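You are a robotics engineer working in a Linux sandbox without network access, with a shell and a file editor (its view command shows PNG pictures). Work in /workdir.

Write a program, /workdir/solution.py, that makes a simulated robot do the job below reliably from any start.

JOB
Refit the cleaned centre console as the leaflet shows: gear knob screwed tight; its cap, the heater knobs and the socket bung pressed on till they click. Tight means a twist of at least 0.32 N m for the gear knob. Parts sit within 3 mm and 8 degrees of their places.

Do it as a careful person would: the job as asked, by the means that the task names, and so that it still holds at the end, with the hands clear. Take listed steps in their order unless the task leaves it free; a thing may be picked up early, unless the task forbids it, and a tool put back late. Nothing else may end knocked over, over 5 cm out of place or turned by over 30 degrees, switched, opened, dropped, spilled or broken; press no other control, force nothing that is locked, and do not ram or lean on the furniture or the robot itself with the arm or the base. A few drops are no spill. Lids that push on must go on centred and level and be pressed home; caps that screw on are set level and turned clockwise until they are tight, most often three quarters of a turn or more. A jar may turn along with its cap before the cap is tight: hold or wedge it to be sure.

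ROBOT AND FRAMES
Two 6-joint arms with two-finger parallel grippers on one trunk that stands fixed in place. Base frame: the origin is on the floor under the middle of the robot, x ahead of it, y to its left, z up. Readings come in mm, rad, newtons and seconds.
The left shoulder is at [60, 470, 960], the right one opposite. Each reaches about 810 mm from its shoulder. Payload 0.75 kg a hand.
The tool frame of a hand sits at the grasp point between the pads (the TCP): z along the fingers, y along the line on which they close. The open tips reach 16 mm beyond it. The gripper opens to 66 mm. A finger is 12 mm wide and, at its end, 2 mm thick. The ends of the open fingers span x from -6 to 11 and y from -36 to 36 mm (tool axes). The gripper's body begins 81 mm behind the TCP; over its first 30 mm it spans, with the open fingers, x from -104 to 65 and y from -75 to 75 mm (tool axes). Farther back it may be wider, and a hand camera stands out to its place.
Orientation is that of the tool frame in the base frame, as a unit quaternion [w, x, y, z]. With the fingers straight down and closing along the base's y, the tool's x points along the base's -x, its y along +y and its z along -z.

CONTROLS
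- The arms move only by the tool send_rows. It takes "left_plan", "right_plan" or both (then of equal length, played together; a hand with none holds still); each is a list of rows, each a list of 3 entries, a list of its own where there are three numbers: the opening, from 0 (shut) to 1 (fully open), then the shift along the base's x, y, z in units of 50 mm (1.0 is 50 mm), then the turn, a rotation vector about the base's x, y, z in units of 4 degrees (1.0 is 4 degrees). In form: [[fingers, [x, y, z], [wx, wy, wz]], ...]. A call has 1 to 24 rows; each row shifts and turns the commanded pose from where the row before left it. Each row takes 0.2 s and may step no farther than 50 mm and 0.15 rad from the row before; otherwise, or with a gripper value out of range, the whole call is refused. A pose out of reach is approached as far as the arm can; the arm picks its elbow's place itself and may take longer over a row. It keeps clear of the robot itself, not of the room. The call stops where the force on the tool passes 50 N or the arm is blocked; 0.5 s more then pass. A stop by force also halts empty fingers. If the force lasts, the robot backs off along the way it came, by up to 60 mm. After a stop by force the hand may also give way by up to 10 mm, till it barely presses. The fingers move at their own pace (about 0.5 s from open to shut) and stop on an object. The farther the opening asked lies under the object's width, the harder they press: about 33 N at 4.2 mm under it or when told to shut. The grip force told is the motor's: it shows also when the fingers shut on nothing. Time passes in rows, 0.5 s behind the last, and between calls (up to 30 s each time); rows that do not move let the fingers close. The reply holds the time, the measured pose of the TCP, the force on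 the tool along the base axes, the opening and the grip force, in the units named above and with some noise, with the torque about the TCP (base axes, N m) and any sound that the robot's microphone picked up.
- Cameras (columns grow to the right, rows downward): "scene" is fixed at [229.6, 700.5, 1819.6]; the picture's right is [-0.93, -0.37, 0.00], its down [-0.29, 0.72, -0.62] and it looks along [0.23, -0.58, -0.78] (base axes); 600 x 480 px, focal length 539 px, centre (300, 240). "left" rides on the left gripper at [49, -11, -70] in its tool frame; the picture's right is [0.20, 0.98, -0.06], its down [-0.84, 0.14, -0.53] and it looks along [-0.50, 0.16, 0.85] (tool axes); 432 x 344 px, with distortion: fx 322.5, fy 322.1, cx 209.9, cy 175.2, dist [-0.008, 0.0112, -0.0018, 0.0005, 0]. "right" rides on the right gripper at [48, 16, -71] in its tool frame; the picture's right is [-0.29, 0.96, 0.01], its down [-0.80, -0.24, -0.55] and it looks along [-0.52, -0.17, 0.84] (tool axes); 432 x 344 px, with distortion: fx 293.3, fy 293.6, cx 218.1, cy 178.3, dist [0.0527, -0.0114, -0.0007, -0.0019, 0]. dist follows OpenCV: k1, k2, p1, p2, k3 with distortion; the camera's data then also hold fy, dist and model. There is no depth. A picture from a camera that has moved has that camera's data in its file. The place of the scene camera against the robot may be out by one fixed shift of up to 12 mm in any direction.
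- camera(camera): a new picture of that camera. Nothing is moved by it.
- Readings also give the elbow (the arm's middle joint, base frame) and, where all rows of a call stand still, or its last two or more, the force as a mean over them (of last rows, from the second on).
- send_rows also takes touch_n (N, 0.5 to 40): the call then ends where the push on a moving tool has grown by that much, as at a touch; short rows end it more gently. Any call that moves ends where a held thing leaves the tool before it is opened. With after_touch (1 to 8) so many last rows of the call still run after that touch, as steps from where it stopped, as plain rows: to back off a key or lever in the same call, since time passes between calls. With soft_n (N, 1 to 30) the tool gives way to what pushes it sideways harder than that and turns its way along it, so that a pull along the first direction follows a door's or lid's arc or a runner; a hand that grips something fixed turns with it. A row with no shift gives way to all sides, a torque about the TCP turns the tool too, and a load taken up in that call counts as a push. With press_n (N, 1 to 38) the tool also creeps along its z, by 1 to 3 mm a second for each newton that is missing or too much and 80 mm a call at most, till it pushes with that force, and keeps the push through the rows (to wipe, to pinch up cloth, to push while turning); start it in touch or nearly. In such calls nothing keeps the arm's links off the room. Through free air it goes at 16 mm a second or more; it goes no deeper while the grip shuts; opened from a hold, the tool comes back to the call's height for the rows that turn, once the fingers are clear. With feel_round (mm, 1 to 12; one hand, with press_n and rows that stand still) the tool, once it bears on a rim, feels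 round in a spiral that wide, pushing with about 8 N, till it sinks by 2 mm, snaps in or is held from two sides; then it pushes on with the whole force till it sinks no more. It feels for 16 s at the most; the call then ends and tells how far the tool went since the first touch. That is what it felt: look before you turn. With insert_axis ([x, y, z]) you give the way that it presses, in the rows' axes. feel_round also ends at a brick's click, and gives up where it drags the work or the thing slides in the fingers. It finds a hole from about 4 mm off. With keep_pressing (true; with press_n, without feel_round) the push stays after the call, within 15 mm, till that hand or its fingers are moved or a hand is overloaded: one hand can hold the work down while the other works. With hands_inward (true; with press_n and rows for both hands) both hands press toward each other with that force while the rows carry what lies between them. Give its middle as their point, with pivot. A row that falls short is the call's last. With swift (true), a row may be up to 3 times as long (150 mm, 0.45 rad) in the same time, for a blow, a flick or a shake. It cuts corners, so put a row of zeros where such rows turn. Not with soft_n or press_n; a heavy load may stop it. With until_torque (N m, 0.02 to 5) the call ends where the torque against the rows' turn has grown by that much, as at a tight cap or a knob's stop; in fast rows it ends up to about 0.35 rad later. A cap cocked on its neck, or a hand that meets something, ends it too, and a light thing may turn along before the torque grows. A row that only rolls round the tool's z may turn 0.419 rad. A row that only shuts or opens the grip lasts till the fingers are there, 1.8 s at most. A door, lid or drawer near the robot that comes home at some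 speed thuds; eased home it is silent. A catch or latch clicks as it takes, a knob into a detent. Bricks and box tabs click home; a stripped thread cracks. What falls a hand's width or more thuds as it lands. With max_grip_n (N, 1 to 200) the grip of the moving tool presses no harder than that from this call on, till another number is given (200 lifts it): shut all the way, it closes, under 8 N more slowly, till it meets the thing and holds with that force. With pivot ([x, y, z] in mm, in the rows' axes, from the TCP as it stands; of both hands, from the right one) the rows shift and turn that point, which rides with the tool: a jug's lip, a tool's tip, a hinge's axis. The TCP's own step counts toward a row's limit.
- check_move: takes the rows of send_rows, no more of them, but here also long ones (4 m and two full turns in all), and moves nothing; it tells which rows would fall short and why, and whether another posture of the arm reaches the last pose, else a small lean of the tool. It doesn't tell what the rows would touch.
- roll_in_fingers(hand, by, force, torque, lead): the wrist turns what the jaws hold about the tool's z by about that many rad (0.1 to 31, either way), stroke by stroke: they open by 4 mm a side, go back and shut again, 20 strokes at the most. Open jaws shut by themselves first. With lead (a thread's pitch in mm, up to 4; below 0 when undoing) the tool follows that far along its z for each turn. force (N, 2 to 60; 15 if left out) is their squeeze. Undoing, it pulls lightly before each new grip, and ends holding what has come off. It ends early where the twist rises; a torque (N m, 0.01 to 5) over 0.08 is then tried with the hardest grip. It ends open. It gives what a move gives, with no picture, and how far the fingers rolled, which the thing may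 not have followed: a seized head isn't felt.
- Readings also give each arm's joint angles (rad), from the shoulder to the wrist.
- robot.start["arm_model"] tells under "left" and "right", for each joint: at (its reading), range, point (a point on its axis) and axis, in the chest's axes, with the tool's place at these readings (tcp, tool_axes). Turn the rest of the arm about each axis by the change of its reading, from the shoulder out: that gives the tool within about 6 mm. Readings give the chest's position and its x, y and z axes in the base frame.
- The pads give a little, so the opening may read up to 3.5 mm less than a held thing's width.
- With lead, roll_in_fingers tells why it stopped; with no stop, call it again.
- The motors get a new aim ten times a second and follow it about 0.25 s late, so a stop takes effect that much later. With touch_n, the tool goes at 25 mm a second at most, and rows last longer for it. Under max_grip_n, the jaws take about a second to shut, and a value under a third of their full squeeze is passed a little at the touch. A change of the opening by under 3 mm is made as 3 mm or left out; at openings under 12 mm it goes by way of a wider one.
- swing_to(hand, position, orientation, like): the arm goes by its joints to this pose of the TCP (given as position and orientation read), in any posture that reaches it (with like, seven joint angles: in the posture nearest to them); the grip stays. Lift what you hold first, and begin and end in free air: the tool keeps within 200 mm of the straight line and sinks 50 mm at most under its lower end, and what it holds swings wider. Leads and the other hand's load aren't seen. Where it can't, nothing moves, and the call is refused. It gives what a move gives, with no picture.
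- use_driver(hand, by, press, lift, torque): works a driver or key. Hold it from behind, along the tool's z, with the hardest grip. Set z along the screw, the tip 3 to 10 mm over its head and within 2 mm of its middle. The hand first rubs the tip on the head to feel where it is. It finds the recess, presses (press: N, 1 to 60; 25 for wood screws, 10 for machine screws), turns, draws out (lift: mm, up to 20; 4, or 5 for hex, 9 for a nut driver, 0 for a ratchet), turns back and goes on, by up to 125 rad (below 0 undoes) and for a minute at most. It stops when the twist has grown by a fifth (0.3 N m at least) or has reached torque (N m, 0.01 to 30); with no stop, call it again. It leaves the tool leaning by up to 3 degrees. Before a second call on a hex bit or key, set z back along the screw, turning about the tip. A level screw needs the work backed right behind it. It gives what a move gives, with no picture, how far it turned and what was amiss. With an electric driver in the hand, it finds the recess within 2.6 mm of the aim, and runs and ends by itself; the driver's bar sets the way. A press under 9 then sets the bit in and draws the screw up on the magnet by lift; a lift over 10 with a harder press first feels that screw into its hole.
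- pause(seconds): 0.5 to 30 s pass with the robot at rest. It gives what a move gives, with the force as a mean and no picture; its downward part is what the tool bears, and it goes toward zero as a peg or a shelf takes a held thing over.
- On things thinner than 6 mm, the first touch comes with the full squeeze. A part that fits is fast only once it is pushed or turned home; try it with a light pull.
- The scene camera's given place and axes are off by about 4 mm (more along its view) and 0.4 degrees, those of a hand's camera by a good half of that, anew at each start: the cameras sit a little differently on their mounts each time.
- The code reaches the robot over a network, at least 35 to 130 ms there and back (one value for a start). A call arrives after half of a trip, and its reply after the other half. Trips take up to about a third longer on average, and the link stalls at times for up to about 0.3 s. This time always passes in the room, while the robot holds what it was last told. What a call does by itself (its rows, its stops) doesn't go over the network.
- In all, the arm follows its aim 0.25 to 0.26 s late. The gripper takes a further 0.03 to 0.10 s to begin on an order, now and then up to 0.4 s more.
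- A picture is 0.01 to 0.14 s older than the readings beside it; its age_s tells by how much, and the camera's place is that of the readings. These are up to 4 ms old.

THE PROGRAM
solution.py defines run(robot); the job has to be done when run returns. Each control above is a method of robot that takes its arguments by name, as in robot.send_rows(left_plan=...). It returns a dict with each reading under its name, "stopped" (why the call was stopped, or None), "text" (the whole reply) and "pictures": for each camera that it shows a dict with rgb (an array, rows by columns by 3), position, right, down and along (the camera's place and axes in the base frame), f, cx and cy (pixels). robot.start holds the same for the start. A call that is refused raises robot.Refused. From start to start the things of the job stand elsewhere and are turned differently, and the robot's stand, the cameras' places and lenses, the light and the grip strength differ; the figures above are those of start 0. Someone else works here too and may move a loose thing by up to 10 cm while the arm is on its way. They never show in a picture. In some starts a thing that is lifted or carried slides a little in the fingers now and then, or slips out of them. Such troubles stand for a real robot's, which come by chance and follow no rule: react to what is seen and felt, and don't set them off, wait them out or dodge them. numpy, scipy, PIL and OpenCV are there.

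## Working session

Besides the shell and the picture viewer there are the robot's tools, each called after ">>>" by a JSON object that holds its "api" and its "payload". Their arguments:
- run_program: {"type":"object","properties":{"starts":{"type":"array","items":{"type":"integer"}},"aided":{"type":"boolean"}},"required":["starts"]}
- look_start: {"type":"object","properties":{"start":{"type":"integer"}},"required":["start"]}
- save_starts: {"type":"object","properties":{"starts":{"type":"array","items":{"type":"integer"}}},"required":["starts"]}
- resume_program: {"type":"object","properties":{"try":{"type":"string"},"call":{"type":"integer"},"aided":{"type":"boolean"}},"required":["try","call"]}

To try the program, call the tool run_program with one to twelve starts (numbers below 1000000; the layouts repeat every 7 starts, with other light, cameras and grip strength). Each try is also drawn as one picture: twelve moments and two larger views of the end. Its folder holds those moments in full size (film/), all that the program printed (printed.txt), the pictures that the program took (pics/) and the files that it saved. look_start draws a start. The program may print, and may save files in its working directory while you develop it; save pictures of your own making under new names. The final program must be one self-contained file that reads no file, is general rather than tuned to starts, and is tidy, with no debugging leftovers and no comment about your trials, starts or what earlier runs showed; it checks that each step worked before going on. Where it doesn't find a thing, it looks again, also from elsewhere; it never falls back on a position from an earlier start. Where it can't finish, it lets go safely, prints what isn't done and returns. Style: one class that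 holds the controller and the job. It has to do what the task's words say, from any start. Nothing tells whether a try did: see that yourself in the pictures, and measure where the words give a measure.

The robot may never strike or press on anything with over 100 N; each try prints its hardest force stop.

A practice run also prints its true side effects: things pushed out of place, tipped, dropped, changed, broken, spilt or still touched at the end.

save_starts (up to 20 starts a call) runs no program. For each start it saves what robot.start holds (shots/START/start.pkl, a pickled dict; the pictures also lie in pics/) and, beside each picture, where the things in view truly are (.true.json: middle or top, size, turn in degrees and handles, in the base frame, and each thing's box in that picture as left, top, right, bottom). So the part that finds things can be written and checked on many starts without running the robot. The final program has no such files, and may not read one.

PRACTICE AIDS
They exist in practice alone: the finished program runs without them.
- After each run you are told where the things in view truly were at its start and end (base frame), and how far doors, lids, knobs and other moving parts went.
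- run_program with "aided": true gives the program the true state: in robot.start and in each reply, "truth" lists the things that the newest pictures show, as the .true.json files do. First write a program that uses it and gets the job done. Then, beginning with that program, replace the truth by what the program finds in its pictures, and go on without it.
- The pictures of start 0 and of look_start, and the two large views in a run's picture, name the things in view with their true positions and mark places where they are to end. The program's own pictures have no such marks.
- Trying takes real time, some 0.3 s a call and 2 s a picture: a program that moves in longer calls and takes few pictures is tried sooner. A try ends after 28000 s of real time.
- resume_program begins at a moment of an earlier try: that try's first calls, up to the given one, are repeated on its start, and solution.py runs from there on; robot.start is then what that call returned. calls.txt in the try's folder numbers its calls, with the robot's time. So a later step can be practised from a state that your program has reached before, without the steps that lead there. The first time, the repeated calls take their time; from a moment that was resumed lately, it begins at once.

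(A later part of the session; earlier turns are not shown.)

```bash
cd /workdir && cat src/o_work.py
```

```text
    # ------------------------------------------------------------ handling parts

    def standoff(self, hand, pose):
        """A pose behind a grip, with room for the open fingers, from which the camera sees the part well."""
        back, balls, blocks = pose @ shift(12, 0, -48), gripper_balls(FULL_GAP), self.obstacles()
        back = back @ turn_y(max(0.25 - self.angles_for(hand, back)[4], 0) / 2)
        poses = [self.raised(hand, back, back[2, 3] + lift) for lift in (0, 10, 20, 40, 70)]
        return next((pose for pose in poses if self.room(pose, balls, blocks) > 12), poses[-1])

    def take(self, hand, part, grip):
        """Goes in from the standoff and grips a part; tells whether it got there."""
        self.arms[hand].gap, goal = grip.loose, part.pose @ grip.pose
        if self.glide(hand, goal @ shift(z=-20 - part.kind.bite)) and self.creep(hand, goal, goal[:3, 2]):
            self.close_on(hand, part, grip)
            return True
        self.let_go(hand)
        return False

    def pick(self, part, move):
        """Takes a part and lifts it; tells whether it is in the hand."""
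        hand, planned = move.hand, part.pose
        self.arms[hand].gap = FULL_GAP
        if not self.travel(hand, self.standoff(hand, part.pose @ move.grip.pose)):
            return False
        part.lost = not self.measure(self.look(hand), part, spread(8, 8, 1, 0.4, 0.4, 6), 40)
        moved = norm(as_step(inverse(planned) @ part.pose) * [1, 1, 1, 60, 60, 60]) > 12
        if part.lost or moved or not self.take(hand, part, move.grip):
            return False
        start = self.tool(hand)
        if self.glide(hand, self.raised(hand, start, start[2, 3] + 20)) and self.check_hold(hand):
            return True
        self.glide(hand, start)
        self.let_go(hand)
        return False

    def close_on(self, hand, part, grip):
        """Shuts the fingers, which centre the part and set it square between them."""
        arm = self.arms[hand]
        self.set_gap(hand, grip.firm)
        contact = inverse(grip.pose) @ grip.contact
        off = as_step(inverse(self.tool(hand) @ contact) @ part.pose @ grip.contact) * [1, 0, 1, 0, 1, len(part.kind.widths) == 1]
        arm.part, arm.grip, arm.origin = part, grip, part.pose
        arm.hold = contact @ as_pose(off) @ inverse(grip.contact)

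    def let_go(self, hand):
        """Stops pushing, frees the part and draws the fingers back."""
        arm = self.arms[hand]
        self.ease(hand)
        pose = self.tool(hand)
        if arm.part:
            arm.part.pose = pose @ arm.hold
            self.set_gap(hand, arm.grip.loose if arm.part.kind.hollow else max(arm.grip.loose, self.gap(hand) + 10))
            arm.part = None
        self.glide(hand, pose @ shift(z=-40))
        arm.gap = FULL_GAP
        self.glide(hand, self.standoff(hand, pose), pace=5)

    def sink(self, hand, goal, point, entry):
        """Lowers the tool, slowly at the entry and at the end, till it is there or held up; gives the height that is left."""
        left, aside = self.miss(hand, goal, -UP, point)
        stalled = 0
        while left > -1 and stalled < 6 and self.push(hand) < 11:
            length = 8 if 10 < left < entry - 6 else 3.5
            if not self.nudge(hand, -UP, length, -0.5 * aside * (norm(aside) > (0.5 if left > entry - 2 else 1.5))):
                break
            before, (left, aside) = left, self.miss(hand, goal, -UP, point)
            stalled = stalled + length if before - left < 0.25 * length else 0
        return left

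    def insert(self, hand, goal, entry):
        """Brings the held part down into its seat, stirring it where it catches; gives the height that is left.

        A part that has entered is stirred only a little, for it would drag the console along.
        """
        foot = carry(self.arms[hand].hold, self.arms[hand].part.kind.mouth * UP / 2)
        self.creep(hand, shift(z=entry + 2.5) @ goal, -UP, foot)
        left, radius = self.sink(hand, goal, foot, entry), 1.5
        while entry and left > 2.2 and radius < (5 if left > entry - 2.5 else 3):
            self.stir(hand, radius)
            before, left, radius = left, self.miss(hand, goal, -UP, foot)[0], radius + 1
            if before - left > 1.5:
                left = self.sink(hand, goal, foot, left + 4)
                radius = 1.5 if before - left > 5 else radius
        return left

    def press_home(self, hand, depth, hardest):
        """Presses down harder and harder, at last with stirring, till the part clicks, has gone this far or stays put."""
        rest, start = self.arms[hand].command, self.tool(hand)[2, 3]
        force = sunk = 0
        while sunk < depth and not self.clicked:
            at_limit = max(force - 12, self.push(hand)) > hardest
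            done = self.stir(hand, 2.5) if at_limit else self.lean_on(hand, shift(z=-sunk) @ rest, force)
            before, sunk = sunk, max(sunk, start - self.tool(hand)[2, 3])
            if not done or at_limit and sunk - before < 0.7:
                return
            force += 4 * (sunk - before < 2 and not at_limit)

    def press_again(self, hand, part, grip, proud):
        """Presses on the middle of a part with the shut fingers; an open one is gripped for it instead."""
        if part.kind.open:
            if not self.take(hand, part, grip):
                return
        else:
            top, corner = carry(part.pose, part.kind.height * self.scale * UP), np.array([8 if grip.lean else 3, 0, 16])
            goal = leaning_tool(top, bearing(hand, top), grip.lean) @ shift(*-corner)
            self.set_gap(hand, 0)
            self.travel(hand, self.raised(hand, goal, goal[2, 3] + 15))
            self.creep(hand, shift(z=3) @ goal, -UP, corner)
            self.sink(hand, shift(z=-proud - 3) @ goal, corner, 0)
        self.press_home(hand, proud + 5, HARD_PRESS)
        self.let_go(hand)

    def confirm(self, view, kind, pose):
        """The best fit of a part on the console that stays close to a pose."""
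        outline, doubt = part_outline(kind, self.scale, True), doubt_of(kind, spread(1, 1, 1.2, 1, 1, 2))
        pose = inverse(view.pose) @ pose
        return max(fit_edges(view, outline, pose, doubt, (3, 2, 2)), fit_edges(view, outline, pose, doubt),
                   best_fit(view, outline, [pose], doubt, 8, reaches=(3, 2)), key=lambda fit: fit.support)

    def inspect(self, hand, part):
        """Looks where a part that was let go has come to rest; gives its height over its seat, if it is square to that."""
        view, kind = self.look(hand), part.kind
        self.watch_console(view)
        seat = self.on_console(*part.seat)
        seat = seat @ turn_z(yaw_of(inverse(seat) @ part.pose) * kind.round)
        poses = [inverse(view.pose) @ part.pose @ as_pose([0, 0, 0, x, y, 0]) for x in (0, -0.2, 0.2) for y in (0, -0.2, 0.2)]
        other = best_fit(view, part_outline(kind, self.scale, True), poses, doubt_of(kind, spread(3, 3, 5, 8, 8, 6)), 40, 4)
        home = self.confirm(view, kind, seat)
        lead = other.support - home.support
        if 0.03 < lead < 0.2 and np.abs(self.skin(part, other.pose) - self.skin(part, home.pose)).max() > 2:
            second = self.glance(hand, carry(seat, kind.sunk * UP), 170, 20)
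            self.sight_console(second)
            lead += self.confirm(second, kind, view.pose @ other.pose).support - self.confirm(second, kind, seat).support
        fit = other if lead > 0.08 else home
        part.pose, part.lost = view.pose @ fit.pose, fit.support < 0.5
        off = as_step(inverse(seat) @ part.pose)
        return off[2] if not part.lost and norm(off[:2]) < 3.5 and norm(off[3:]) < 7 * DEG else np.inf

    def see_home(self, hand, part, grip):
        """Checks a part that was let go on its seat, and presses it down if it stands proud; tells whether it is home."""
        for presses in range(3):
            proud = self.inspect(hand, part)
            if self.clicked and proud < 5 or part.kind.fit != "click" and proud < 2:
                return True
            if proud > part.kind.entry + 3 * (not part.kind.open) or presses == 2:
                return False
            self.press_again(hand, part, grip, proud)

    def put_back(self, hand):
        """Returns the held part to where it was taken."""
        arm, pose = self.arms[hand], self.tool(hand)
        self.glide(hand, self.raised(hand, pose, pose[2, 3] + 2 * arm.part.kind.mouth))
        level = arm.origin @ inverse(arm.hold)
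        goal = level if self.feasible(hand, level) else arm.origin @ arm.grip.pose
        self.hop(hand, self.raised(hand, goal, goal[2, 3] + 20))
        self.insert(hand, goal, 0)
        self.unload(hand)
        self.let_go(hand)

    def put(self, part, move):
        """Takes the held part to the end of its move and leaves it there; tells whether it is fitted."""
        hand, arm, kind = move.hand, self.arms[move.hand], part.kind
        relative = inverse(self.on_console()) @ move.end

        def above(height):
            return shift(z=height) @ self.on_console() @ relative @ inverse(arm.hold)

        self.sounds, entry, height = "", move.entry, move.height
        self.travel(hand, self.raised(hand, above(height + 25), 0))
        for _ in range(3):
            view = self.holds(hand) and self.glide(hand, above(height + 12)) and self.check_hold(hand)
            if view and height == move.height > 0:
                self.watch_console(view)
            if not self.holds(hand):
                self.let_go(hand)
                part.pose, part.lost = move.end, True
                return move.entry and self.see_home(hand, part, move.grip)
            if not view or not self.feasible(hand, above(entry + 4)):
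                self.put_back(hand)
                return False
            self.glide(hand, above(entry + 10))
            left = self.insert(hand, above(0), entry)
            if left < (entry - 2 if kind.hollow or kind.fit == "click" else 3.2) or not entry:
                break
            entry = height = min(entry, max(left + 2, kind.sunk * self.scale))
        if not move.entry:
            self.unload(hand)
            self.let_go(hand)
            part.pose = move.end
            return False
        if kind.fit == "screw":
            return self.screw(hand, part)
        if left > move.entry - 2:
            self.put_back(hand)
            return False
        if kind.fit == "click" or left > 1.5:
            self.press_home(hand, left + (6 if kind.fit == "click" else 3), FIRM_PRESS)
        self.let_go(hand)
        return self.see_home(hand, part, move.grip)

    # ------------------------------------------------------------ screwing

    def orbit(self, hand, pose, axis, direction):
        """Poses of the tool round an upright axis, 5 degrees apart, for as far as the arm goes with ease."""
        balls, blocks, poses = gripper_balls(FULL_GAP), self.fixtures, [pose]
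        step = shift(*axis) @ turn_z(direction * 5 * DEG) @ shift(*-axis)
        limit = min(self.strain(hand, poses, balls, blocks), 3) + 0.6
        while len(poses) < 25 and self.strain(hand, [step @ poses[-1]], balls, blocks) < limit:
            poses.append(step @ poses[-1])
        return poses

    def stroke(self, hand, knob, torques):
        """Turns the held knob clockwise as far as the arm goes, noting the torques; tells whether it will go no farther.

        Once it resists, the steps are small and the hand bears down, which keeps the console from turning along.
        """
        arm, done = self.arms[hand], False
        waist = arm.grip.contact[:3, 3]
        axis = carry(self.tool(hand) @ arm.hold, waist)
        level = upright(self.tool(hand) @ arm.hold @ shift(*waist)) @ shift(*-waist)
        path = [self.angles_for(hand, pose) for pose in self.orbit(hand, level @ inverse(arm.hold), axis, -1)[1:]]
        while path and not done:
            count, press = (1, 20) if torques[-1] > SNUG else (3, 7)
            if not self.follow(hand, path[:count], learn=0, press=press):
                break
            torques.append(self.readings[hand + "_ft_torque"][2])
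            path, done = path[count:], torques[-1] > AMPLE or min(torques[-6:]) > SNUG
        knob.pose = shift(*carry(self.tool(hand) @ arm.hold, waist) - waist)
        return done

    def regrip(self, hand, knob, middle):
        """Opens, swings back round the knob from a middle grip and takes it again; tells whether it is held."""
        self.glide(hand, self.tool(hand), learn=0)
        self.set_gap(hand, FULL_GAP)
        self.arms[hand].part = None
        axis, pose = knob.pose[:3, 3], knob.pose @ middle.pose
        path = self.orbit(hand, pose, axis, -1)[12::-1] + self.orbit(hand, pose, axis, 1)[1:13]
        first = np.argmin([norm(as_step(inverse(self.tool(hand)) @ pose)[3:]) for pose in path])
        self.follow(hand, [self.angles_for(hand, pose) for pose in path[first:][-24:]], learn=0.4)
        self.measure(self.look(hand), knob, spread(2.5, 2.5, 2, 0.4, 0.4, 0), 14)
        knob.pose = shift(*knob.pose[:3, 3])
        grip = self.grip(knob.kind, middle.heading + yaw_of(path[-1] @ inverse(pose)), middle.lean)
        self.creep(hand, knob.pose @ grip.pose, -UP, (3, 0, 3), within=1.2)
        self.close_on(hand, knob, grip)
        return self.holds(hand)

    def screw(self, hand, knob):
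        """Turns the held gear knob, stroke by stroke; tells whether it ended tight and down on the collar."""
        axis = self.on_console(LEVER_X, 0, THREAD_START)[:3, 3]
        grips = [self.grip(knob.kind, bearing(hand, axis), lean * DEG) for lean in range(0, 45, 4)]
        middle = max(grips, key=lambda grip: min(len(self.orbit(hand, shift(*axis) @ grip.pose, axis, 1)), 10))
        torques = [0.0]
        for _ in range(90):
            if self.stroke(hand, knob, torques) or not self.regrip(hand, knob, middle):
                break
        drift = (knob.pose[:3, 3] - axis)[:2]
        self.estimate[30:32] += drift
        self.slide += 1 + norm(drift) / 2
        self.let_go(hand)
        proud = self.inspect(hand, knob)
        if proud < 3 and max(torques[-6:]) > TIGHT or proud > 9:
            return proud < 3
        raise RuntimeError("the gear knob would not screw down tight")

    # ------------------------------------------------------------ the job

    def neighbours(self, part, pose, distance):
        """The other loose parts within a distance of a pose, nearest first."""
        others = sorted(self.parts, key=lambda other: norm((other.pose - pose)[:2, 3]))
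        return [other for other in others
                if other is not part and not other.fitted and not other.lost and norm((other.pose - pose)[:2, 3]) < distance]

    def set_aside(self, part, crowded):
        """Sets a loose part down well away from a crowded place; tells whether a hand could try."""
        for spot in self.resting_spots(part):
            move = self.plan(part, part.pose, shift(*spot) @ turn_z(yaw_of(part.pose)))
            if move.hand and norm(spot - crowded[:3, 3]) > 120:
                if self.pick(part, move):
                    self.put(part, move)
                if part.lost:
                    self.search(part)
                return True
        return False

    def hemmed_in(self, part):
        """The loose parts that would be much harder to take once this one stands on its seat."""
        seat, costs = self.on_console(*part.seat), []
        others = self.neighbours(part, seat, 160)
        for pose in (seat, part.pose):
            part.pose = pose
            costs.append([self.plan(other, other.pose, other.pose).cost for other in others])
        return [other for other, then, now in zip(others, *costs) if then > now + 2.5]

    def fit_part(self, part):
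        """Brings a part to its seat, with a few more tries where something goes wrong."""
        for other in self.hemmed_in(part):
            self.set_aside(other, other.pose)
        for _ in range(9):
            if part.lost:
                self.search(part)
            move = self.route(part)
            if move.hand and self.pick(part, move) and self.put(part, move):
                part.fitted = True
                return
            if not move.hand and not any(self.set_aside(other, part.pose) for other in self.neighbours(part, part.pose, 120)):
                raise RuntimeError(f"no hand can take the {part.name} where it lies")
        raise RuntimeError(f"the {part.name} would not go home")

    def refit(self):
        """Does the leaflet's steps in their order, as far as they can be done."""
        try:
            self.survey()
            for part in self.parts:
                self.fit_part(part)
        except (RuntimeError, self.robot.Refused) as reason:
            left = [part.name for part in self.parts if not part.fitted] or ["all parts"]
            print(f"Stopped because {reason}. Not fitted: {', '.join(left)}.")
        for hand, arm in self.arms.items():
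            if arm.part:
                self.put_back(hand)
            self.park(hand)


def run(robot):
    ConsoleFitter(robot).refit()
```

```bash
cd /workdir && cat dev/dbg.py dev/rep.py dev/sm.py dev/ed.py dev/build.py; ls runs | tail -14; ls runs/029_*26* | head -30
```

```text
import pickle, time, traceback, sys
np.set_printoptions(precision=1, suppress=True, linewidth=200)
TRACE = []
def say(*a): TRACE.append(' '.join(str(x) for x in a))
class Tap:
    """records all calls for replay"""
    def __init__(s, robot): s.r = robot; s.start = robot.start; s.Refused = robot.Refused; s.log = [('start', {}, robot.start)]
    def __getattr__(s, name):
        def call(**kw):
            assert len(s.log) < 2400
            rep = getattr(s.r, name)(**kw); s.log.append((name, kw, rep))
            if name != 'camera' and (rep['stopped'] or rep.get('heard')): say('      !', len(s.log) - 1, str(rep['stopped']).replace('stopped in row', '').replace('the force on the tool passed its limit at', 'F')[:60], rep.get('heard'))
            return rep
        return call
def overlay(view, fits, name, scale=1.5):
    im = np.ascontiguousarray(cv2.resize((255 * (view.rgb / 255) ** .7).astype('u1'), None, fx=scale, fy=scale, interpolation=cv2.INTER_CUBIC))
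    for f in fits:
        if not f.count: continue
        for u, c in zip(project(view, carry(f.pose, f.edges[:, :3])), f.on_edge):
            cv2.circle(im, tuple(np.int32(((u + .5) * scale - .5) * 16).tolist()), 16, (0, 255, 0) if c > .5 else (255, 0, 0), -1, 16, 4)
    cv2.imwrite(name + '.jpg', im[::-1, ::-1, ::-1])
def st6(T): return as_step(T) / [1, 1, 1, DEG, DEG, DEG]
STATES = {}; FITS = []
def keep(J): STATES[len(J.robot.log) - 1] = pickle.dumps({k: v for k, v in vars(J).items() if k not in ('robot', 'readings')} | {'readings': {k: v for k, v in J.readings.items() if k != 'pictures'}})
def restore(J, folder, n):
    vars(J).update(pickle.loads(pickle.load(open(f'/workdir/runs/{folder}/states.pkl', 'rb'))[n]))
    for p in J.parts: p.kind = [k for k in KINDS if k.name == p.kind.name][0]
_fe = fit_edges
def fit_edges(view, *a, **k):
    f = _fe(view, *a, **k); FITS.append((view, f)); del FITS[:-12]; return f
def hook(name):
    def deco(fn):
        orig = getattr(ConsoleFitter, name); setattr(ConsoleFitter, name, lambda J, *a, **k: fn(J, lambda: orig(J, *a, **k), *a, **k))
    return deco
N = lambda J: len(J.robot.log) - 1
def truth_of(J, part, pose, frame=None):
    T = [t for n, k, r in J.robot.log[-1:] for t in r.get('truth', []) if t['name'] == {'gaiter': 'gear gaiter', 'collar': 'gaiter collar'}.get(part.name, part.name)]
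    C = [t for n, k, r in J.robot.log for t in r.get('truth', []) if t['name'] == 'centre console']
    if not T or not C: return ''
    t = min(T, key=lambda t: norm(t['centre'] - pose[:3, 3])); c = C[-1]
    W = J.on_console() @ inverse(shift(*c['centre'][:2], c['foot_top_z'][0] + 45 * c['size'][0] / 400) @ turn_z(c['yaw'] * DEG))
    return 'TRUE-est %s tilt %s' % ((carry(W, t['centre']) - carry(pose, UP * part.kind.height * J.scale / 2)) @ (np.eye(3) if frame is None else (pose @ frame)[:3, :3]), t['tilt'])
def shown(J, tag):
    if not FITS: return ''
    v, f = max(FITS, key=lambda vf: vf[1].support); overlay(v, [f], 'o%04d%s' % (N(J), tag)); return ' '.join('%.2f' % f.support for v, f in FITS[-6:]) + ' seen %.2f' % f.seen
@hook('survey')
def _(J, go):
    t = time.time(); go(); say('survey', N(J), J.estimate[30:33], 'k %.3f' % J.scale, '%.0fs' % (time.time() - t))
    for p in J.parts: say('  ', p.name, p.lost, p.pose[:3, 3], '%.0f' % (yaw_of(p.pose) / DEG), None if p.colour is None else (p.colour * 100).astype(int))
@hook('candidates')
def _(J, go, views, kind, places, count):
    r = list(go()); say('    cand', len(views), kind.name, len(places), ' '.join('%.2f' % t.score for t in sorted(r, key=lambda t: -t.score)[:count // 2 - 1])); return r
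@hook('fit_part')
def _(J, go, part): keep(J); say('PART', part.name, N(J), 'clock', J.readings['clock']); return go()
@hook('screw')
def _(J, go, *a): keep(J); say('  screw', N(J)); return go()
@hook('search')
def _(J, go, part):
    keep(J); say('  SEARCH', N(J), part.pose[:3, 3]); go(); say('  found', N(J), part.pose[:3, 3], 'tilt %.0f' % (lean_of(part.pose) / DEG))
@hook('route')
def _(J, go, part):
    t = time.time(); m = go()
    if not m.hand: say('NOTE noroute'); return m
    say('  route', N(J), m.hand, 'lean %.0f cost %.1f' % (m.grip.lean / DEG, m.cost), 'entry %.1f' % m.entry, m.end[:3, 3], '%.1fs' % (time.time() - t)); return m
@hook('measure')
def _(J, go, view, part, *a, **k):
    keep(J); FITS.clear(); b = part.pose; r = go(); say('    measure', N(J), r, st6(inverse(b) @ part.pose), shown(J, 'm'), truth_of(J, part, part.pose)); return r
@hook('check_hold')
def _(J, go, h):
    keep(J); FITS.clear(); arm = J.arms[h]; b = arm.hold; r = go(); c = arm.grip.contact
    say('    hold', N(J), bool(r), st6(inverse(b @ c) @ arm.hold @ c), shown(J, 'h'), 'gap %.1f/%.1f' % (J.gap(h), arm.grip.held), truth_of(J, arm.part, J.tool(h) @ arm.hold)); return r
@hook('sight_console')
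def _(J, go, view):
    FITS.clear(); b = inverse(J.on_console()) @ J.tool(view.hand); r = go(); f = max((f for v, f in FITS), key=lambda f: f.count)
    say('    console', N(J), r, (inverse(J.on_console()) @ J.tool(view.hand) - b)[:3, 3], 'sup %.2f n %d' % (f.support, f.count), 'SLID' * bool(r and J.sightings[-1].slide > 1)); FITS.clear(); return r
@hook('inspect')
def _(J, go, h, part):
    keep(J); r = go(); say('    inspect', N(J), '%.1f' % r, (inverse(J.on_console(*part.seat)) @ part.pose)[:3, 3], 'lean %.0f' % (lean_of(part.pose) / DEG), shown(J, 'i'), truth_of(J, part, part.pose)); return r
@hook('creep')
def _(J, go, h, goal, way, point=(0, 0, 12), **k):
    n = N(J); r = go(); a, s = J.miss(h, goal, way, point); say('    creep', N(J), r, N(J) - n, '%.1f' % a, s); return r
@hook('sink')
def _(J, go, h, goal, point, *a, **k):
    n = N(J); r = go(); a, s = J.miss(h, goal, -UP, point); say('    sink', N(J), N(J) - n, 'left %.1f' % a, s[:2], np.round(J.readings[h + '_force'])); return r
@hook('insert')
def _(J, go, h, goal, entry):
    a = J.arms[h]; e = truth_of(J, a.part, J.tool(h) @ a.hold, a.grip.contact) if J.robot.log[-1][0] == 'camera' else ''
    if entry and e: say('    BIAS', a.part.kind.name, h, '%.0f' % (a.grip.lean / DEG), e)
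    r = go(); say('    insert', N(J), 'left %.1f' % r); return r
@hook('press_home')
def _(J, go, h, *a): z = J.tool(h)[2, 3]; r = go(); say('    press', N(J), 'dz %.1f' % (J.tool(h)[2, 3] - z), np.round(J.readings[h + '_force'])); return r
@hook('stroke')
def _(J, go, h, knob, *a):
    keep(J); b = J.tool(h); n = N(J); r = go()
    say('    turn', N(J), '%.0f' % (yaw_of(J.tool(h) @ inverse(b)) / DEG), (inverse(J.on_console(LEVER_X)) @ knob.pose)[:3, 3] / J.scale, np.round(J.readings[h + '_force']), [int(100 * e[2][h + '_ft_torque'][2]) for e in J.robot.log[n + 1:]], J.gap(h)); return r
def main(J, robot): J.refit()
def run(robot):
    robot = Tap(robot); fresh = 'left' in robot.start['pictures'] and 'right' in robot.start['pictures']
    J = ConsoleFitter(robot) if fresh else object.__new__(ConsoleFitter); J.robot = robot; t = time.time()
    try: main(J, robot)
    except Exception: traceback.print_exc(file=sys.stdout)
    print('real %.0fs' % (time.time() - t))
    pickle.dump(robot.log, open('log.pkl', 'wb')); pickle.dump(STATES, open('states.pkl', 'wb')); open('trace.txt', 'w').write('\n'.join(TRACE) + '\n')
@hook('put_back')
def _(J, go, *a): keep(J); say('NOTE putback%d' % N(J)); return go()
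@hook('set_aside')
def _(J, go, p, *a): say('NOTE aside', p.name); return go()
"""helpers to go through a recorded try offline"""
import sys,pickle,time,glob
sys.path[:0]=['/workdir','/workdir/dev']
from solution import *
import solution as S
from mont import mont
from lib import draw, gn
class Replay:
    def __init__(s,folder):
        s.folder=folder; s.log=pickle.load(open(f'/workdir/runs/{folder}/log.pkl','rb')); s.states=pickle.load(open(f'/workdir/runs/{folder}/states.pkl','rb'))
        s.trace=open(f'/workdir/runs/{folder}/trace.txt').read().split('\n')
    def at(s,n,after=False):
        """the controller as kept last before (or first after) call n, with the readings of call n"""
        J=object.__new__(ConsoleFitter); ks=sorted(s.states)
        k=min([k for k in ks if k>=n] or ks[-1:]) if after else max([k for k in ks if k<=n] or ks[:1])
        vars(J).update(pickle.loads(s.states[k]))
        for p in J.parts: p.kind=[k for k in KINDS if k.name==p.kind.name][0]
        for _,_,r in s.log[max(0,n-8):n+1]: J.readings.update(r)
        J.robot=Record(log=s.log[:n+1],camera=lambda camera: s.log[n][2]); return J
    def view(s,n,after=False):
        J=s.at(n,after); return J,J.look(s.log[n][1]['camera'])
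class Player:
    def __init__(s,log,n): s.all=log; s.log=log[:n+1]
    def __getattr__(s,name):
        def call(**kw):
            e=s.all[len(s.log)]; assert e[0]==name,(len(s.log),e[0],name); s.log.append(e); return e[2]
        return call
def steps(f,a,b,h,name=None):
    R=f if isinstance(f,Replay) else Replay(f); J=R.at(a)
    for n in range(a,b+1):
        k,kw,r=R.log[n]; J.readings.update(r)
        if k=='camera':
            print(n,'cam',[(np.round(t['centre'],1).tolist(),t['tilt']) for t in r.get('truth',[]) if t['name']==name]); continue
        p=kw.get(h+'_plan')
        if p: print(n,len(p),'%.0f'%(66*p[-1][0]),np.sum([x[1] for x in p],0)*50,carry(J.tool(h),[3,0,12]),np.round(r[h+'_force']),r[h+'_finger_gap'],r.get('heard',''))
def joints(R,a,b,h):
    """command less reading less sag, in mrad, for each call from a kept state on"""
    J=R.at(a); C=J.arms[h].command.copy(); last=J.angles(h)
    for n in range(a+1,b+1):
        k,kw,r=R.log[n]; J.readings.update(r); p=kw.get(h+'_plan')
        if not p: continue
        for x in p: C[:3,3]+=np.array(x[1])*50; C[:3,:3]=Rotation.from_rotvec(np.array(x[2])*4*DEG).as_matrix()@C[:3,:3]
        q=J.angles(h); print(n,len(p),'dq',np.round((q-last)*1000).astype(int),'err',np.round((arm_angles(h,C)-q+joint_give(q,ARM_WEIGHTS))*1000).astype(int),carry(J.tool(h),[3,0,3]).round(1),np.round(r[h+'_force']).astype(int),r[h+'_finger_gap']); last=q
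"""one line per part from a trace"""
import sys,re
_print=print
def print(*a):
    l=' '.join(a).replace(' c! s',' s')
    plain=re.fullmatch(r'[a-z ]+\d+:( [LR]\d+/[\d.]+(\(rest\))? m[7-9]\d+ h(100|[7-9]\d) h(100|[7-9]\d)( c[23])?( s-?\d+){1,3})+( snap P\d+)?( c[23])? i-?[01]\.\d\((100|[7-9]\d)\)',l)
    plain=plain or re.fullmatch(r'cup liner \d+: \S+ m[7-9]\d h[7-9]\d h[6-9]\d( s\d+)+ P\d+ i-?0.\d\([89]\d\)',l) or 'survey' in l
    if not plain or '-a' in sys.argv: _print(l)
for f in [a for a in sys.argv[1:] if a!='-a']:
    print('==',f); line=''
    for l in open(f'/workdir/runs/{f}/trace.txt'):
        w=l.split()
        if not w: continue
        sup=[float(x) for x in re.findall(r'(?<= )[01]\.\d\d(?= )',l.split('seen')[0])] or [0]
        tilt=re.search(r'tilt (\d+)',l); tilt='/t'+tilt[1] if tilt and int(tilt[1])>3 else ''
        if w[0]=='survey': line+=' '+l.strip()
        if w[0]=='PART': print(line); line=' '.join(w[1:-2])+':'
        if w[0]=='route': line+=' %s%s/%s%s'%(w[2][0].upper(),w[4],w[6],'' if float(w[8]) else '(rest)')
        if w[0]=='measure' and 'screw' not in line: line+=' m%02d'%(100*max(sup))+('!'+w[1] if w[2]!='True' else '')+tilt
        if w[0]=='measure' and 'screw' in line and w[2]!='True': line+=' m!'+w[1]
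        if w[0]=='hold':
            v=[float(x) for x in l.split('[')[1].split(']')[0].split()]; big=max(map(abs,v))
            line+=' h%02d'%(100*max(sup))+('~%.0f'%big if big>2 else '')+('!'+w[1] if w[2]!='True' else '')+tilt
        if w[0]=='console':
            v=[float(x) for x in l.split('[')[1].split(']')[0].split()]; d=sum(x*x for x in v)**.5
            line+=(' c!' if w[2]!='True' else ' c%.0f'%d if d>1.5 else '')
        if w[0]=='creep' and w[2]!='True': line+=' creep!'+w[1]
        if w[0]=='sink': line+=' s%.0f'%float(w[4])
        if w[0]=='press': line+=' P'+l.split()[-1].strip('.]')
        if w[0]=='inspect': line+=' i%s(%02d)'%(w[2],100*max(sup))+('@'+w[1] if float(w[2])>2.5 else '')+tilt
        if w[0]=='SEARCH': line+=' SEARCH'+w[1]
        if w[0]=='screw': line+=' screw'+w[1]+' '
        if w[0]=='turn': line+='.'
        if w[0]=='NOTE': line+=' '+' '.join(w[1:])
        if w[0]=='!': line+=' snap' if l.strip().endswith('None snap') else ' <'+' '.join(w[1:])[:90].replace('stopped in row','').replace(' hand)',')')+'>'
    print(line)
def sub(f,a,b):
    f='/workdir/'+(f if '/' in f else f'src/{f}.py'); s=open(f).read(); assert s.count(a)==1,(f,a,s.count(a)); open(f,'w').write(s.replace(a,b))
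def cut(f,a,b,new):
    """replace from the start of a up to the start of b"""
    f='/workdir/'+(f if '/' in f else f'src/{f}.py'); s=open(f).read(); assert s.count(a)==1,(f,a,s.count(a)); i=s.index(a); j=s.index(b,i+1) if b else len(s); open(f,'w').write(s[:i]+new+s[j:])
import sys,glob
src=''.join(open(f).read() for f in sorted(glob.glob('/workdir/src/[a-z]_*.py')))
for extra in sys.argv[1:]: src+='\n\n'+open(extra).read()
compile(src,'solution.py','exec')
open('/workdir/solution.py','w').write(src)
028_start33
028_start34
029_start26
029_start27
029_start29
029_start31
029_start32
029_start34
029_start35
029_start36
029_start37
029_start38
029_start39
029_start40
calls.txt
film
film.png
log.pkl
o0091m.jpg
o0100h.jpg
o0103h.jpg
o0124i.jpg
o0126m.jpg
o0135h.jpg
o0138h.jpg
o0150h.jpg
o0171i.jpg
o0173m.jpg
o0182h.jpg
o0185h.jpg
o0203i.jpg
o0205m.jpg
o0215h.jpg
o0218h.jpg
o0247m.jpg
o0260h.jpg
o0263h.jpg
o0291i.jpg
o0295m.jpg
o0305h.jpg
o0308h.jpg
o0332m.jpg
o0342h.jpg
o0345h.jpg
```

```bash
cd /workdir && for s in 26 40; do echo == $s; awk '/PART coin/,/PART gaiter/' runs/029_start$s/trace.txt | cut -c1-190; grep coin runs/029_start$s/trace.txt | head -3; done
```

```text
== 26
PART coin holder 707 clock 926.8
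  route 707 right lean 0 cost 1.0 entry 15.5 [ 492.4 -189.5  776.9] 0.1s
    measure 709 True [ -1.8 -19.4  -0.2  -0.    0.   -0.1] 0.60 0.55 0.67 seen 0.69 TRUE-est [21.7 -5.4 -0.2] tilt 0
  route 709 right lean 0 cost 1.6 entry 15.5 [ 492.4 -189.5  776.9] 0.1s
    measure 711 True [ 0.  -3.2 -0.1 -0.   0.   0.1] 0.52 0.51 0.44 seen 0.63 TRUE-est [24.9 -6.1 -0.1] tilt 0
    creep 724 True 12 -1.7 [-0.5  0.5  0. ]
    hold 727 True [-2.3 -0.2 -3.6  0.  -0.3 -0.4] 0.35 0.74 0.47 seen 0.65 gap 31.7/32.0 TRUE-est [27.7 -6.2  3. ] tilt 0
    hold 730 True [-0.1 -0.1  0.  -0.   0.2  0.3] 0.73 0.73 0.72 seen 0.60 gap 31.7/32.0 TRUE-est [27.2 -0.2  1.1] tilt 0
    console 730 False [0. 0. 0.] sup 0.98 n 13 
    console 734 True [ 0. -0.  0.] sup 0.82 n 145 
    creep 744 True 9 -1.4 [0.2 0.5 0. ]
    sink 748 4 left 13.5 [1.5 1.5] [4. 2. 9.]
    insert 750 left 12.8
    hold 752 True [ 0.1  0.1  0.1 -0.  -0.3  0. ] 0.54 0.62 0.38 0.28 0.35 0.26 seen 0.46 gap 31.6/32.0 TRUE-est [27.3  0.3  1. ] tilt 0
    console 752 False [0. 0. 0.] sup 0.88 n 23 
    console 756 True [-0.  0.  0.] sup 0.83 n 145 
    creep 760 True 3 -2.8 [-1.1 -1.9  0. ]
    sink 763 3 left 12.8 [2.3 0.9] [-2. -0.  8.]
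    insert 765 left 10.6
    hold 767 True [ 0.   0.3  0.1 -0.  -0.1 -0.1] 0.42 0.52 0.33 0.30 0.25 0.19 seen 0.63 gap 31.6/32.0 TRUE-est [28.3 -0.8  2.2] tilt 2
    console 767 False [0. 0. 0.] sup 0.58 n 15 
    console 771 True [-0.  0.  0.] sup 0.79 n 139 
    creep 776 True 4 0.2 [-0.2  0.5  0. ]
    sink 782 6 left 10.9 [3.9 2.6] [-5. -2. 11.]
    sink 786 2 left 2.1 [-1.4  0.9] [ 1.  2. 11.]
    insert 786 left 2.1
    press 798 dz -4.4 [ 4.  2. 45.]
    console 804 True [-0.  -0.1  0.1] sup 0.84 n 88 
    console 808 True [-0. -0.  0.] sup 0.83 n 241 
    inspect 808 1.2 [-0.5 -2.3  1.2] lean 6 0.68 0.68 0.58 0.60 0.64 0.60 seen 0.85 TRUE-est [30.7  0.4  8.7] tilt 13
PART gaiter 808 clock 1049.9
    cand 32 coin holder 34203 0.76 0.64
   coin holder False [ 582.9 -421.8  749.1] -103 [76 48 35]
PART coin holder 707 clock 926.8
== 40
PART coin holder 667 clock 866.6
  route 667 right lean 0 cost 1.0 entry 15.6 [ 492.  -189.2  776.4] 0.1s
    measure 669 True [ -4.2 -19.5  -0.3  -0.   -0.   -0.6] 0.59 0.65 0.60 seen 0.69 TRUE-est [23.9 -4.7 -0.5] tilt 0
  route 669 right lean 0 cost 1.6 entry 15.6 [ 492.  -189.2  776.4] 0.1s
    measure 671 True [ 0.4 16.6 -0.2 -0.   0.   0.3] 0.55 0.46 0.54 seen 0.63 TRUE-est [ 7.8 -0.4 -0.3] tilt 0
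  route 671 right lean 0 cost 1.0 entry 15.6 [ 492.  -189.2  776.4] 0.1s
    measure 673 True [ -0.4 -16.9  -0.3  -0.    0.   -0.5] 0.61 0.56 0.66 seen 0.55 TRUE-est [24.1 -4.7 -0. ] tilt 0
  route 673 right lean 0 cost 1.6 entry 15.6 [ 492.  -189.2  776.4] 0.1s
    measure 675 True [ 0.6 17.2 -0.3 -0.1  0.   1.1] 0.57 0.50 0.57 seen 0.63 TRUE-est [ 7.5 -0.   0.3] tilt 0
  route 675 right lean 0 cost 1.0 entry 15.6 [ 492.  -189.2  776.4] 0.1s
    measure 677 True [ -1.1 -16.4  -0.3  -0.    0.   -1.2] 0.65 0.72 0.65 seen 0.53 TRUE-est [23.3 -4.6  0.6] tilt 0
  route 677 right lean 0 cost 1.5 entry 15.6 [ 492.  -189.2  776.4] 0.1s
    measure 679 True [ 0.5 16.9 -0.3 -0.   0.   1. ] 0.61 0.56 0.60 seen 0.63 TRUE-est [ 7.  -0.2  0.9] tilt 0
  route 679 right lean 0 cost 1.0 entry 15.6 [ 492.  -189.2  776.4] 0.1s
    measure 681 True [ -0.4 -16.5  -0.4  -0.    0.   -0.9] 0.71 0.64 0.77 seen 0.55 TRUE-est [23.  -4.2  1.3] tilt 0
  route 681 right lean 0 cost 1.4 entry 15.6 [ 492.  -189.2  776.4] 0.1s
    measure 683 True [ 0.2 19.7 -0.4 -0.   0.   0.3] 0.70 0.77 0.64 seen 1.00 TRUE-est [3.9 0.6 1.8] tilt 0
  route 683 right lean 0 cost 1.0 entry 15.6 [ 492.  -189.2  776.4] 0.1s
    measure 685 True [-0.2  0.6 -0.3 -0.   0.  -0.3] 0.78 0.73 0.80 seen 0.69 TRUE-est [3.3 0.5 2.1] tilt 0
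    creep 695 True 9 -0.8 [-0.3 -0.4  0. ]
    hold 698 True [ 0.   0.2 -0.2  0.  -0.1 -0.3] 0.82 0.86 0.90 seen 0.46 gap 31.4/32.0 TRUE-est [3.9 0.3 1.4] tilt 0
    hold 701 True [ 0.   0.  -0.2  0.  -0.2 -0.1] 0.87 0.90 0.94 seen 0.46 gap 31.4/32.0 TRUE-est [ 1.7 -0.1  0.1] tilt 0
    console 701 False [0. 0. 0.] sup 0.76 n 19 
    console 705 True [-0.1  0.   0. ] sup 0.80 n 180 
    creep 710 True 4 -0.1 [ 0.1 -0.7  0. ]
    sink 718 8 left -0.8 [0.  0.8] [ 4.  2. 14.]
    insert 718 left -0.8
    console 724 True [-0.  -0.1  0. ] sup 0.90 n 99 
    console 728 True [ 0.  -0.2  0. ] sup 0.84 n 259 
    inspect 728 inf [-2.9  1.5 -1.4] lean 5 0.87 0.78 0.84 0.84 0.84 0.83 seen 1.00 TRUE-est [-1.5 -1.5  1.3] tilt 0
    cand 29 coin holder 34040 0.76 0.61
   coin holder False [ 582.8 -421.5  749. ] -103 [76 49 28]
PART coin holder 667 clock 866.6
```

```bash
cd /workdir && cat dev/mont.py | head -20; python -c "
import cv2,numpy as np
fs=['029_start40/o0669m','029_start40/o0671m','029_start40/o0683m','029_start40/o0685m','029_start40/o0728i','029_start26/o0808i']
im=[cv2.imread('runs/'+f+'.jpg') for f in fs]
cv2.imwrite('tmp/m.png',np.vstack([np.hstack(im[:3]),np.hstack(im[3:])]))"
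```

```text
import sys, numpy as np, cv2
def mont(ims, out, cols=3, scale=1.0, rot=False, labels=None):
    L=[]
    for i,im in enumerate(ims):
        if isinstance(im,str): im=cv2.imread(im)[:,:,::-1]
        if im.ndim==2: im=np.dstack([im]*3)
        im=np.clip(im,0,255).astype(np.uint8)
        if rot: im=im[::-1,::-1]
        im=np.ascontiguousarray(cv2.resize(np.ascontiguousarray(im),None,fx=scale,fy=scale,interpolation=cv2.INTER_CUBIC if scale>1 else cv2.INTER_AREA))
        if labels is not None: cv2.putText(im,str(labels[i]),(4,14),0,0.5,(255,255,0),1)
        L.append(im)
    h=max(i.shape[0] for i in L); w=max(i.shape[1] for i in L)
    rows=(len(L)+cols-1)//cols
    M=np.zeros((rows*h,min(cols,len(L))*w,3),np.uint8)
    for k,i in enumerate(L): M[k//cols*h:k//cols*h+i.shape[0],k%cols*w:k%cols*w+i.shape[1]]=i
    cv2.imwrite(out,M[:,:,::-1])
if __name__=='__main__':
    mont(sys.argv[5:],sys.argv[1],int(sys.argv[2]),float(sys.argv[3]),int(sys.argv[4]),[a.split('/')[-1][:-4] for a in sys.argv[5:]])
```

View /workdir/tmp/m.png

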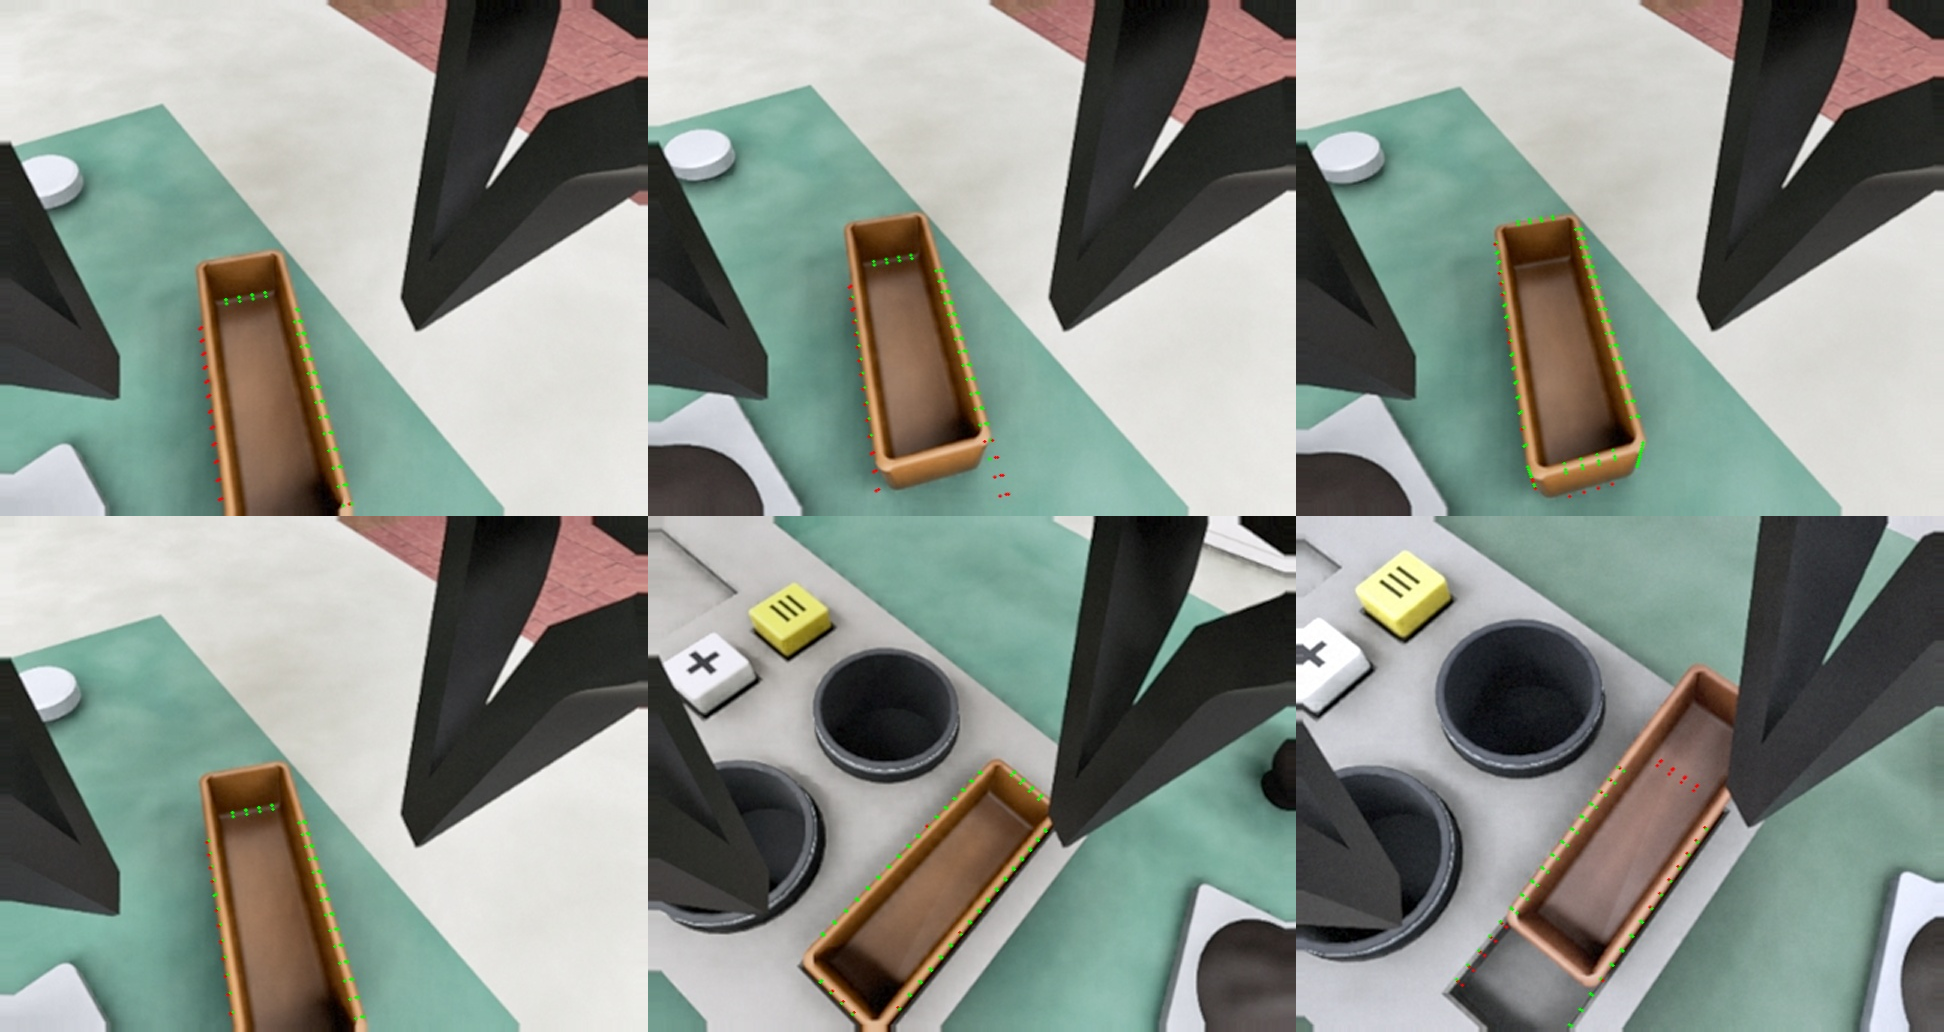

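```bash
cd /workdir && cat tmp/cases.py tmp/opt.py tmp/insp.py; sed -n 1,40p dev/lib.py
```

```text
"""keeps every measure / hold / inspect view of tries, with the pose found"""
import sys; sys.path.insert(0,'dev')
from rep import *
for f in sys.argv[1:]:
    R=Replay(f); out=[]; name=None; idx=-1; screw=False
    for l in R.trace:
        w=l.split()
        if w and w[0]=='PART': name=' '.join(w[1:-3]); J0=R.at(int(w[-3])); idx=[i for i,p in enumerate(J0.parts) if p.name==name and not p.fitted][0]; screw=False
        if w and w[0]=='screw': screw=True
        if w and w[0] in('measure','hold','inspect'):
            n=int(w[1]); tag=w[0][0]
            if screw and tag=='m' and n%5: continue
            k=n if tag=='m' else n-1
            if k not in R.states: continue
            rep={a:b for e in R.log[n-4:n+1] for a,b in e[2].items()}
            out.append(dict(run=f,n=n,tag='s' if screw and tag=='m' else tag,name=name,idx=idx,state=R.states[k],rep=rep,hand=R.log[n][1]['camera'],line=l))
    pickle.dump(out,open(f'tmp/cs_{f}.pkl','wb')); print(f,len(out))
import sys; sys.path.insert(0,'dev')
from svl import *
np.set_printoptions(precision=2)
M=make_solid
def coin(p):
    hx,hy,r,top,c,w,cb,cz=p; i=max(r-w,1.3)
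    return [M(hx-r,hy-r,(0,0,.3),(r-cb,0,.3),(r,cz,.3),(r,top-c,.3),(r-c,top,.45),(i,top,.3),(i,4.2,.3),(i-.4,3.4,.3),(i-1.2,3,.3),(0,3,.3))]
def liner(p):
    r,b0,b1,c,top,ri,fl,cb,rb=p
    return [M(0,0,(0,0,DARK),(r-cb,0,DARK),(r,cb,DARK),(rb,b0,LIGHT),(rb,b1,DARK),(rb-c,top,DARK),(ri,top,DARK),(ri,fl+1.5,DARK),(ri-.5,fl+.5,DARK),(ri-1.5,fl,DARK),(0,fl,DARK))]
def collar(p):
    r,top,c,cb,ri=p
    return [M(0,0,(ri,0,MID),(r-cb,0,MID),(r,cb,MID),(r,top-c,LIGHT),(r-c,top,LIGHT),(ri,top,DARK),(ri,0,DARK))]
def cap(p):
    rs,z,r,c,top,cb,cs=p
    return [M(0,0,(0,0,MID),(rs-cs,0,MID),(rs,cs,MID),(rs,z,MID),(r-cb,z,MID),(r,z+cb,MID),(r,top-c,LIGHT),(r-c*.8,top,LIGHT),(0,top,LIGHT))]
def knob(p):
    r0,z1,r2,z2,r3,z3,r4,z4,r5,z5,r6,top,ri,fl,cb=p
    return [M(0,0,(0,0,DARK),(r0-cb,0,DARK),(r0,cb,DARK),(r0,z1,DARK),(r2,z2,DARK),(r3,z3,DARK),(r4,z4,DARK),(r5,z5,DARK),(r6,top,DARK),(ri,top,DARK),(ri,fl,DARK),(0,fl,DARK))]
def heater(p):
    r,cb,b0,b1,rt,top,rb=p
    return [M(0,0,(0,0,DARK),(r-cb,0,DARK),(r,cb,DARK),(rb,b0,LIGHT),(rb,b1,DARK),(rt,top,DARK),(0,top,DARK))]
def bung(p):
    rs,cs,z,r,c,top,a,b=p
    return [M(0,0,(0,0,MID),(rs-cs,0,MID),(rs,cs,MID),(rs,z,DARK),(r,z,DARK),(r,top-c,DARK),(r-c,top,DARK),(a,top,MID),(b,top,DARK),(0,top,DARK))]
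def gaiter(p):
    r,h,r0,r1,z1,r2,z2,r3,z3,top,ri=p
    return [M(39,35,(0,0,MID),(r,0,MID),(r,h,LIGHT),(0,h,LIGHT)),M(0,0,(0,h,DARK),(r0,h,DARK),(r1,z1,DARK),(r2,z2,DARK),(r3,z3,DARK),(r3,top,DARK),(ri,top,DARK),(ri,10,DARK),(0,10,DARK))]
ALL={'coin':(coin,[17,50,4.9,29.2,.7,2.6,2.4,2.4]),'liner':(liner,[29,43.8,46.7,.4,48,26,3.5,.8,29]),'collar':(collar,[15,9.9,.6,.6,5.5]),'cap':(cap,[10.8,5.8,15.5,1.6,15,.5,.5]),
 'gear knob':(knob,[12.6,10,19.3,17.2,21.8,24.9,22,34.1,20.7,40.1,16.1,46,11.3,39.3,.4]),'heater':(heater,[16.8,.6,14.8,18.1,15.5,20,17]),'bung':(bung,[9.5,.6,15.4,12,2,30,7.6,4.9]),
 'gaiter':(gaiter,[2.9,8.5,34.8,30,18.9,20.5,32.6,12.8,40.9,54,5.8])}
for nm in sys.argv[1:]:
    make,p=ALL[nm]; p=np.array(p,float); C=[]
    for c in cases(nm):
        f=best_fit(c.view,c.outline,[c.exp],c.cov,30 if c.tag=='m' else 6)
        if f.support>.55 and f.strain<5 and 'tilt 0' in c.line+'tilt 0'*(c.tag=='h' or 'tilt' not in c.line): c.start=f.pose; c.view.slopes={}; C.append(c)
    C=C[::1+len(C)//24]
    def score(p):
        so=make(p); tot=[]
        for c in C:
            def ol(eye): e=solids_outline(so,eye); return e[e[:,2]>c.part.kind.sunk+1] if c.tag=='i' else e
            f=fit_edges(c.view,scaled(ol,c.J.scale),c.start,c.cov,(4,2),c.exp)
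            tot.append((np.average(f.on_edge*np.exp(-.5*(f.miss/.8)**2),weights=f.edges[:,7])-.004*f.strain**2,f.support))
        return np.mean(tot,0)
    p0=p.copy(); b=score(p); print(nm,len(C),b,end=' -> ')
    for step in (.8,.4,.2,.1):
        for i in range(len(p)):
            for s in (step,-step):
                while True:
                    q=p.copy(); q[i]+=s
                    if q[i]<.05 or abs(q[i]-p0[i])>3: break
                    v=score(q)
                    if v[0]>b[0]+.001: p,b=q,v
                    else: break
    print(p,b,flush=True)
import sys; sys.path.insert(0,'dev')
from svl import *
np.set_printoptions(precision=1)
res={}
for c in cases('','i'):
    J,v,part=c.J,c.view,c.part; J.slide=0; kind=part.kind
    if not J.sight_console(v): print('nosight',c.run,c.n,c.name); continue
    seat=J.on_console(*part.seat); seat=seat@turn_z(yaw_of(inverse(seat)@part.pose)*kind.round); e=inverse(v.pose)@seat
    t=S.truth_of(J,part,seat)
    def ol(eye):
        E=solids_outline(kind.solids,eye); return E[E[:,2]>kind.sunk-.6]
    outline=scaled(ol,J.scale)
    home=best_fit(v,outline,[e],doubt_of(kind,spread(1,1,1.2,1,1,2)),8,2)
    poses=[inverse(v.pose)@part.pose@as_pose([0,0,0,x,y,0]) for x in (0,-.2,.2) for y in (0,-.2,.2)]
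    other=best_fit(v,outline,poses,doubt_of(kind,spread(3,3,5,8,8,6)),40,4)
    res.setdefault(kind.name,[]).append((c.run,c.n,home.support,S.st6(inverse(e)@home.pose),other.support,S.st6(inverse(e)@other.pose),t))
pickle.dump(res,open('tmp/insp.pkl','wb'))
for k,r in res.items():
    good=[x for x in r if x[4]<=x[2]+.07 and x[2]>.6 and abs(x[3][2])<1.6]
    if good: print(k,len(good),'sup %.2f min %.2f'%(np.mean([x[2] for x in good]),min(x[2] for x in good)),np.mean([x[3] for x in good],0),np.std([x[3] for x in good],0))
    for x in r:
        if not any(x is g for g in good) or ('tilt' in x[6] and int(x[6].split()[-1])>3): print('    ',x[0],x[1],'%.2f'%x[2],x[3],'%.2f'%x[4],x[5],x[6])
import glob, sys, pickle, json, time
sys.path.insert(0,'/workdir/dev')
from mont import mont
import geo
for f in sorted(glob.glob('/workdir/src/[a-z]_*.py')): exec(compile(open(f).read(), f, 'exec')) if f[-3:]=='.py' and f.split('/')[-1][0]<'k' else None
def draw(view, items, scale=2, gamma=0.7):
    im=np.ascontiguousarray(cv2.resize((255*(view.rgb/255)**gamma).astype('u1'),None,fx=scale,fy=scale,interpolation=cv2.INTER_CUBIC))
    for pose,pts,col in items:
        uv=project(view,carry(pose,pts[:,:3]))
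        for i,u in enumerate(uv):
            c=col if isinstance(col,tuple) else ((0,255,0) if col[i]>.5 else (255,0,0))
            if abs(u).max()<2000: cv2.circle(im,tuple(np.int32(((u+.5)*scale-.5)*16).tolist()),14,c,-1,16,4)
    return im
def T_of(p,R):
    T=shift(*p); T[:3,:3]=R; return T
def tool_of(r,h): return T_of(r[h+'_position'],geo.q2m(r[h+'_orientation']))
def gn(res, x, nprior, its=3, c=0.7, eps=1e-4):
    """IRLS Gauss-Newton; the first nprior residuals are not robustified"""
    x=np.array(x,float)
    for _ in range(its):
        r=res(x); J=np.array([(res(x+eps*e)-r)/eps for e in np.eye(len(x))]).T; d=np.zeros(len(x))
        for _ in range(8):
            w=1/(1+((r+J@d)/c)**2); w[:nprior]=1
            H=J.T@(J*w[:,None])+1e-9*np.eye(len(x)); d=-np.linalg.solve(H,J.T@(w*r))
        x=x+d
    return Record(x=x,fun=res(x),sd=np.sqrt(np.diag(np.linalg.inv(H))))
```

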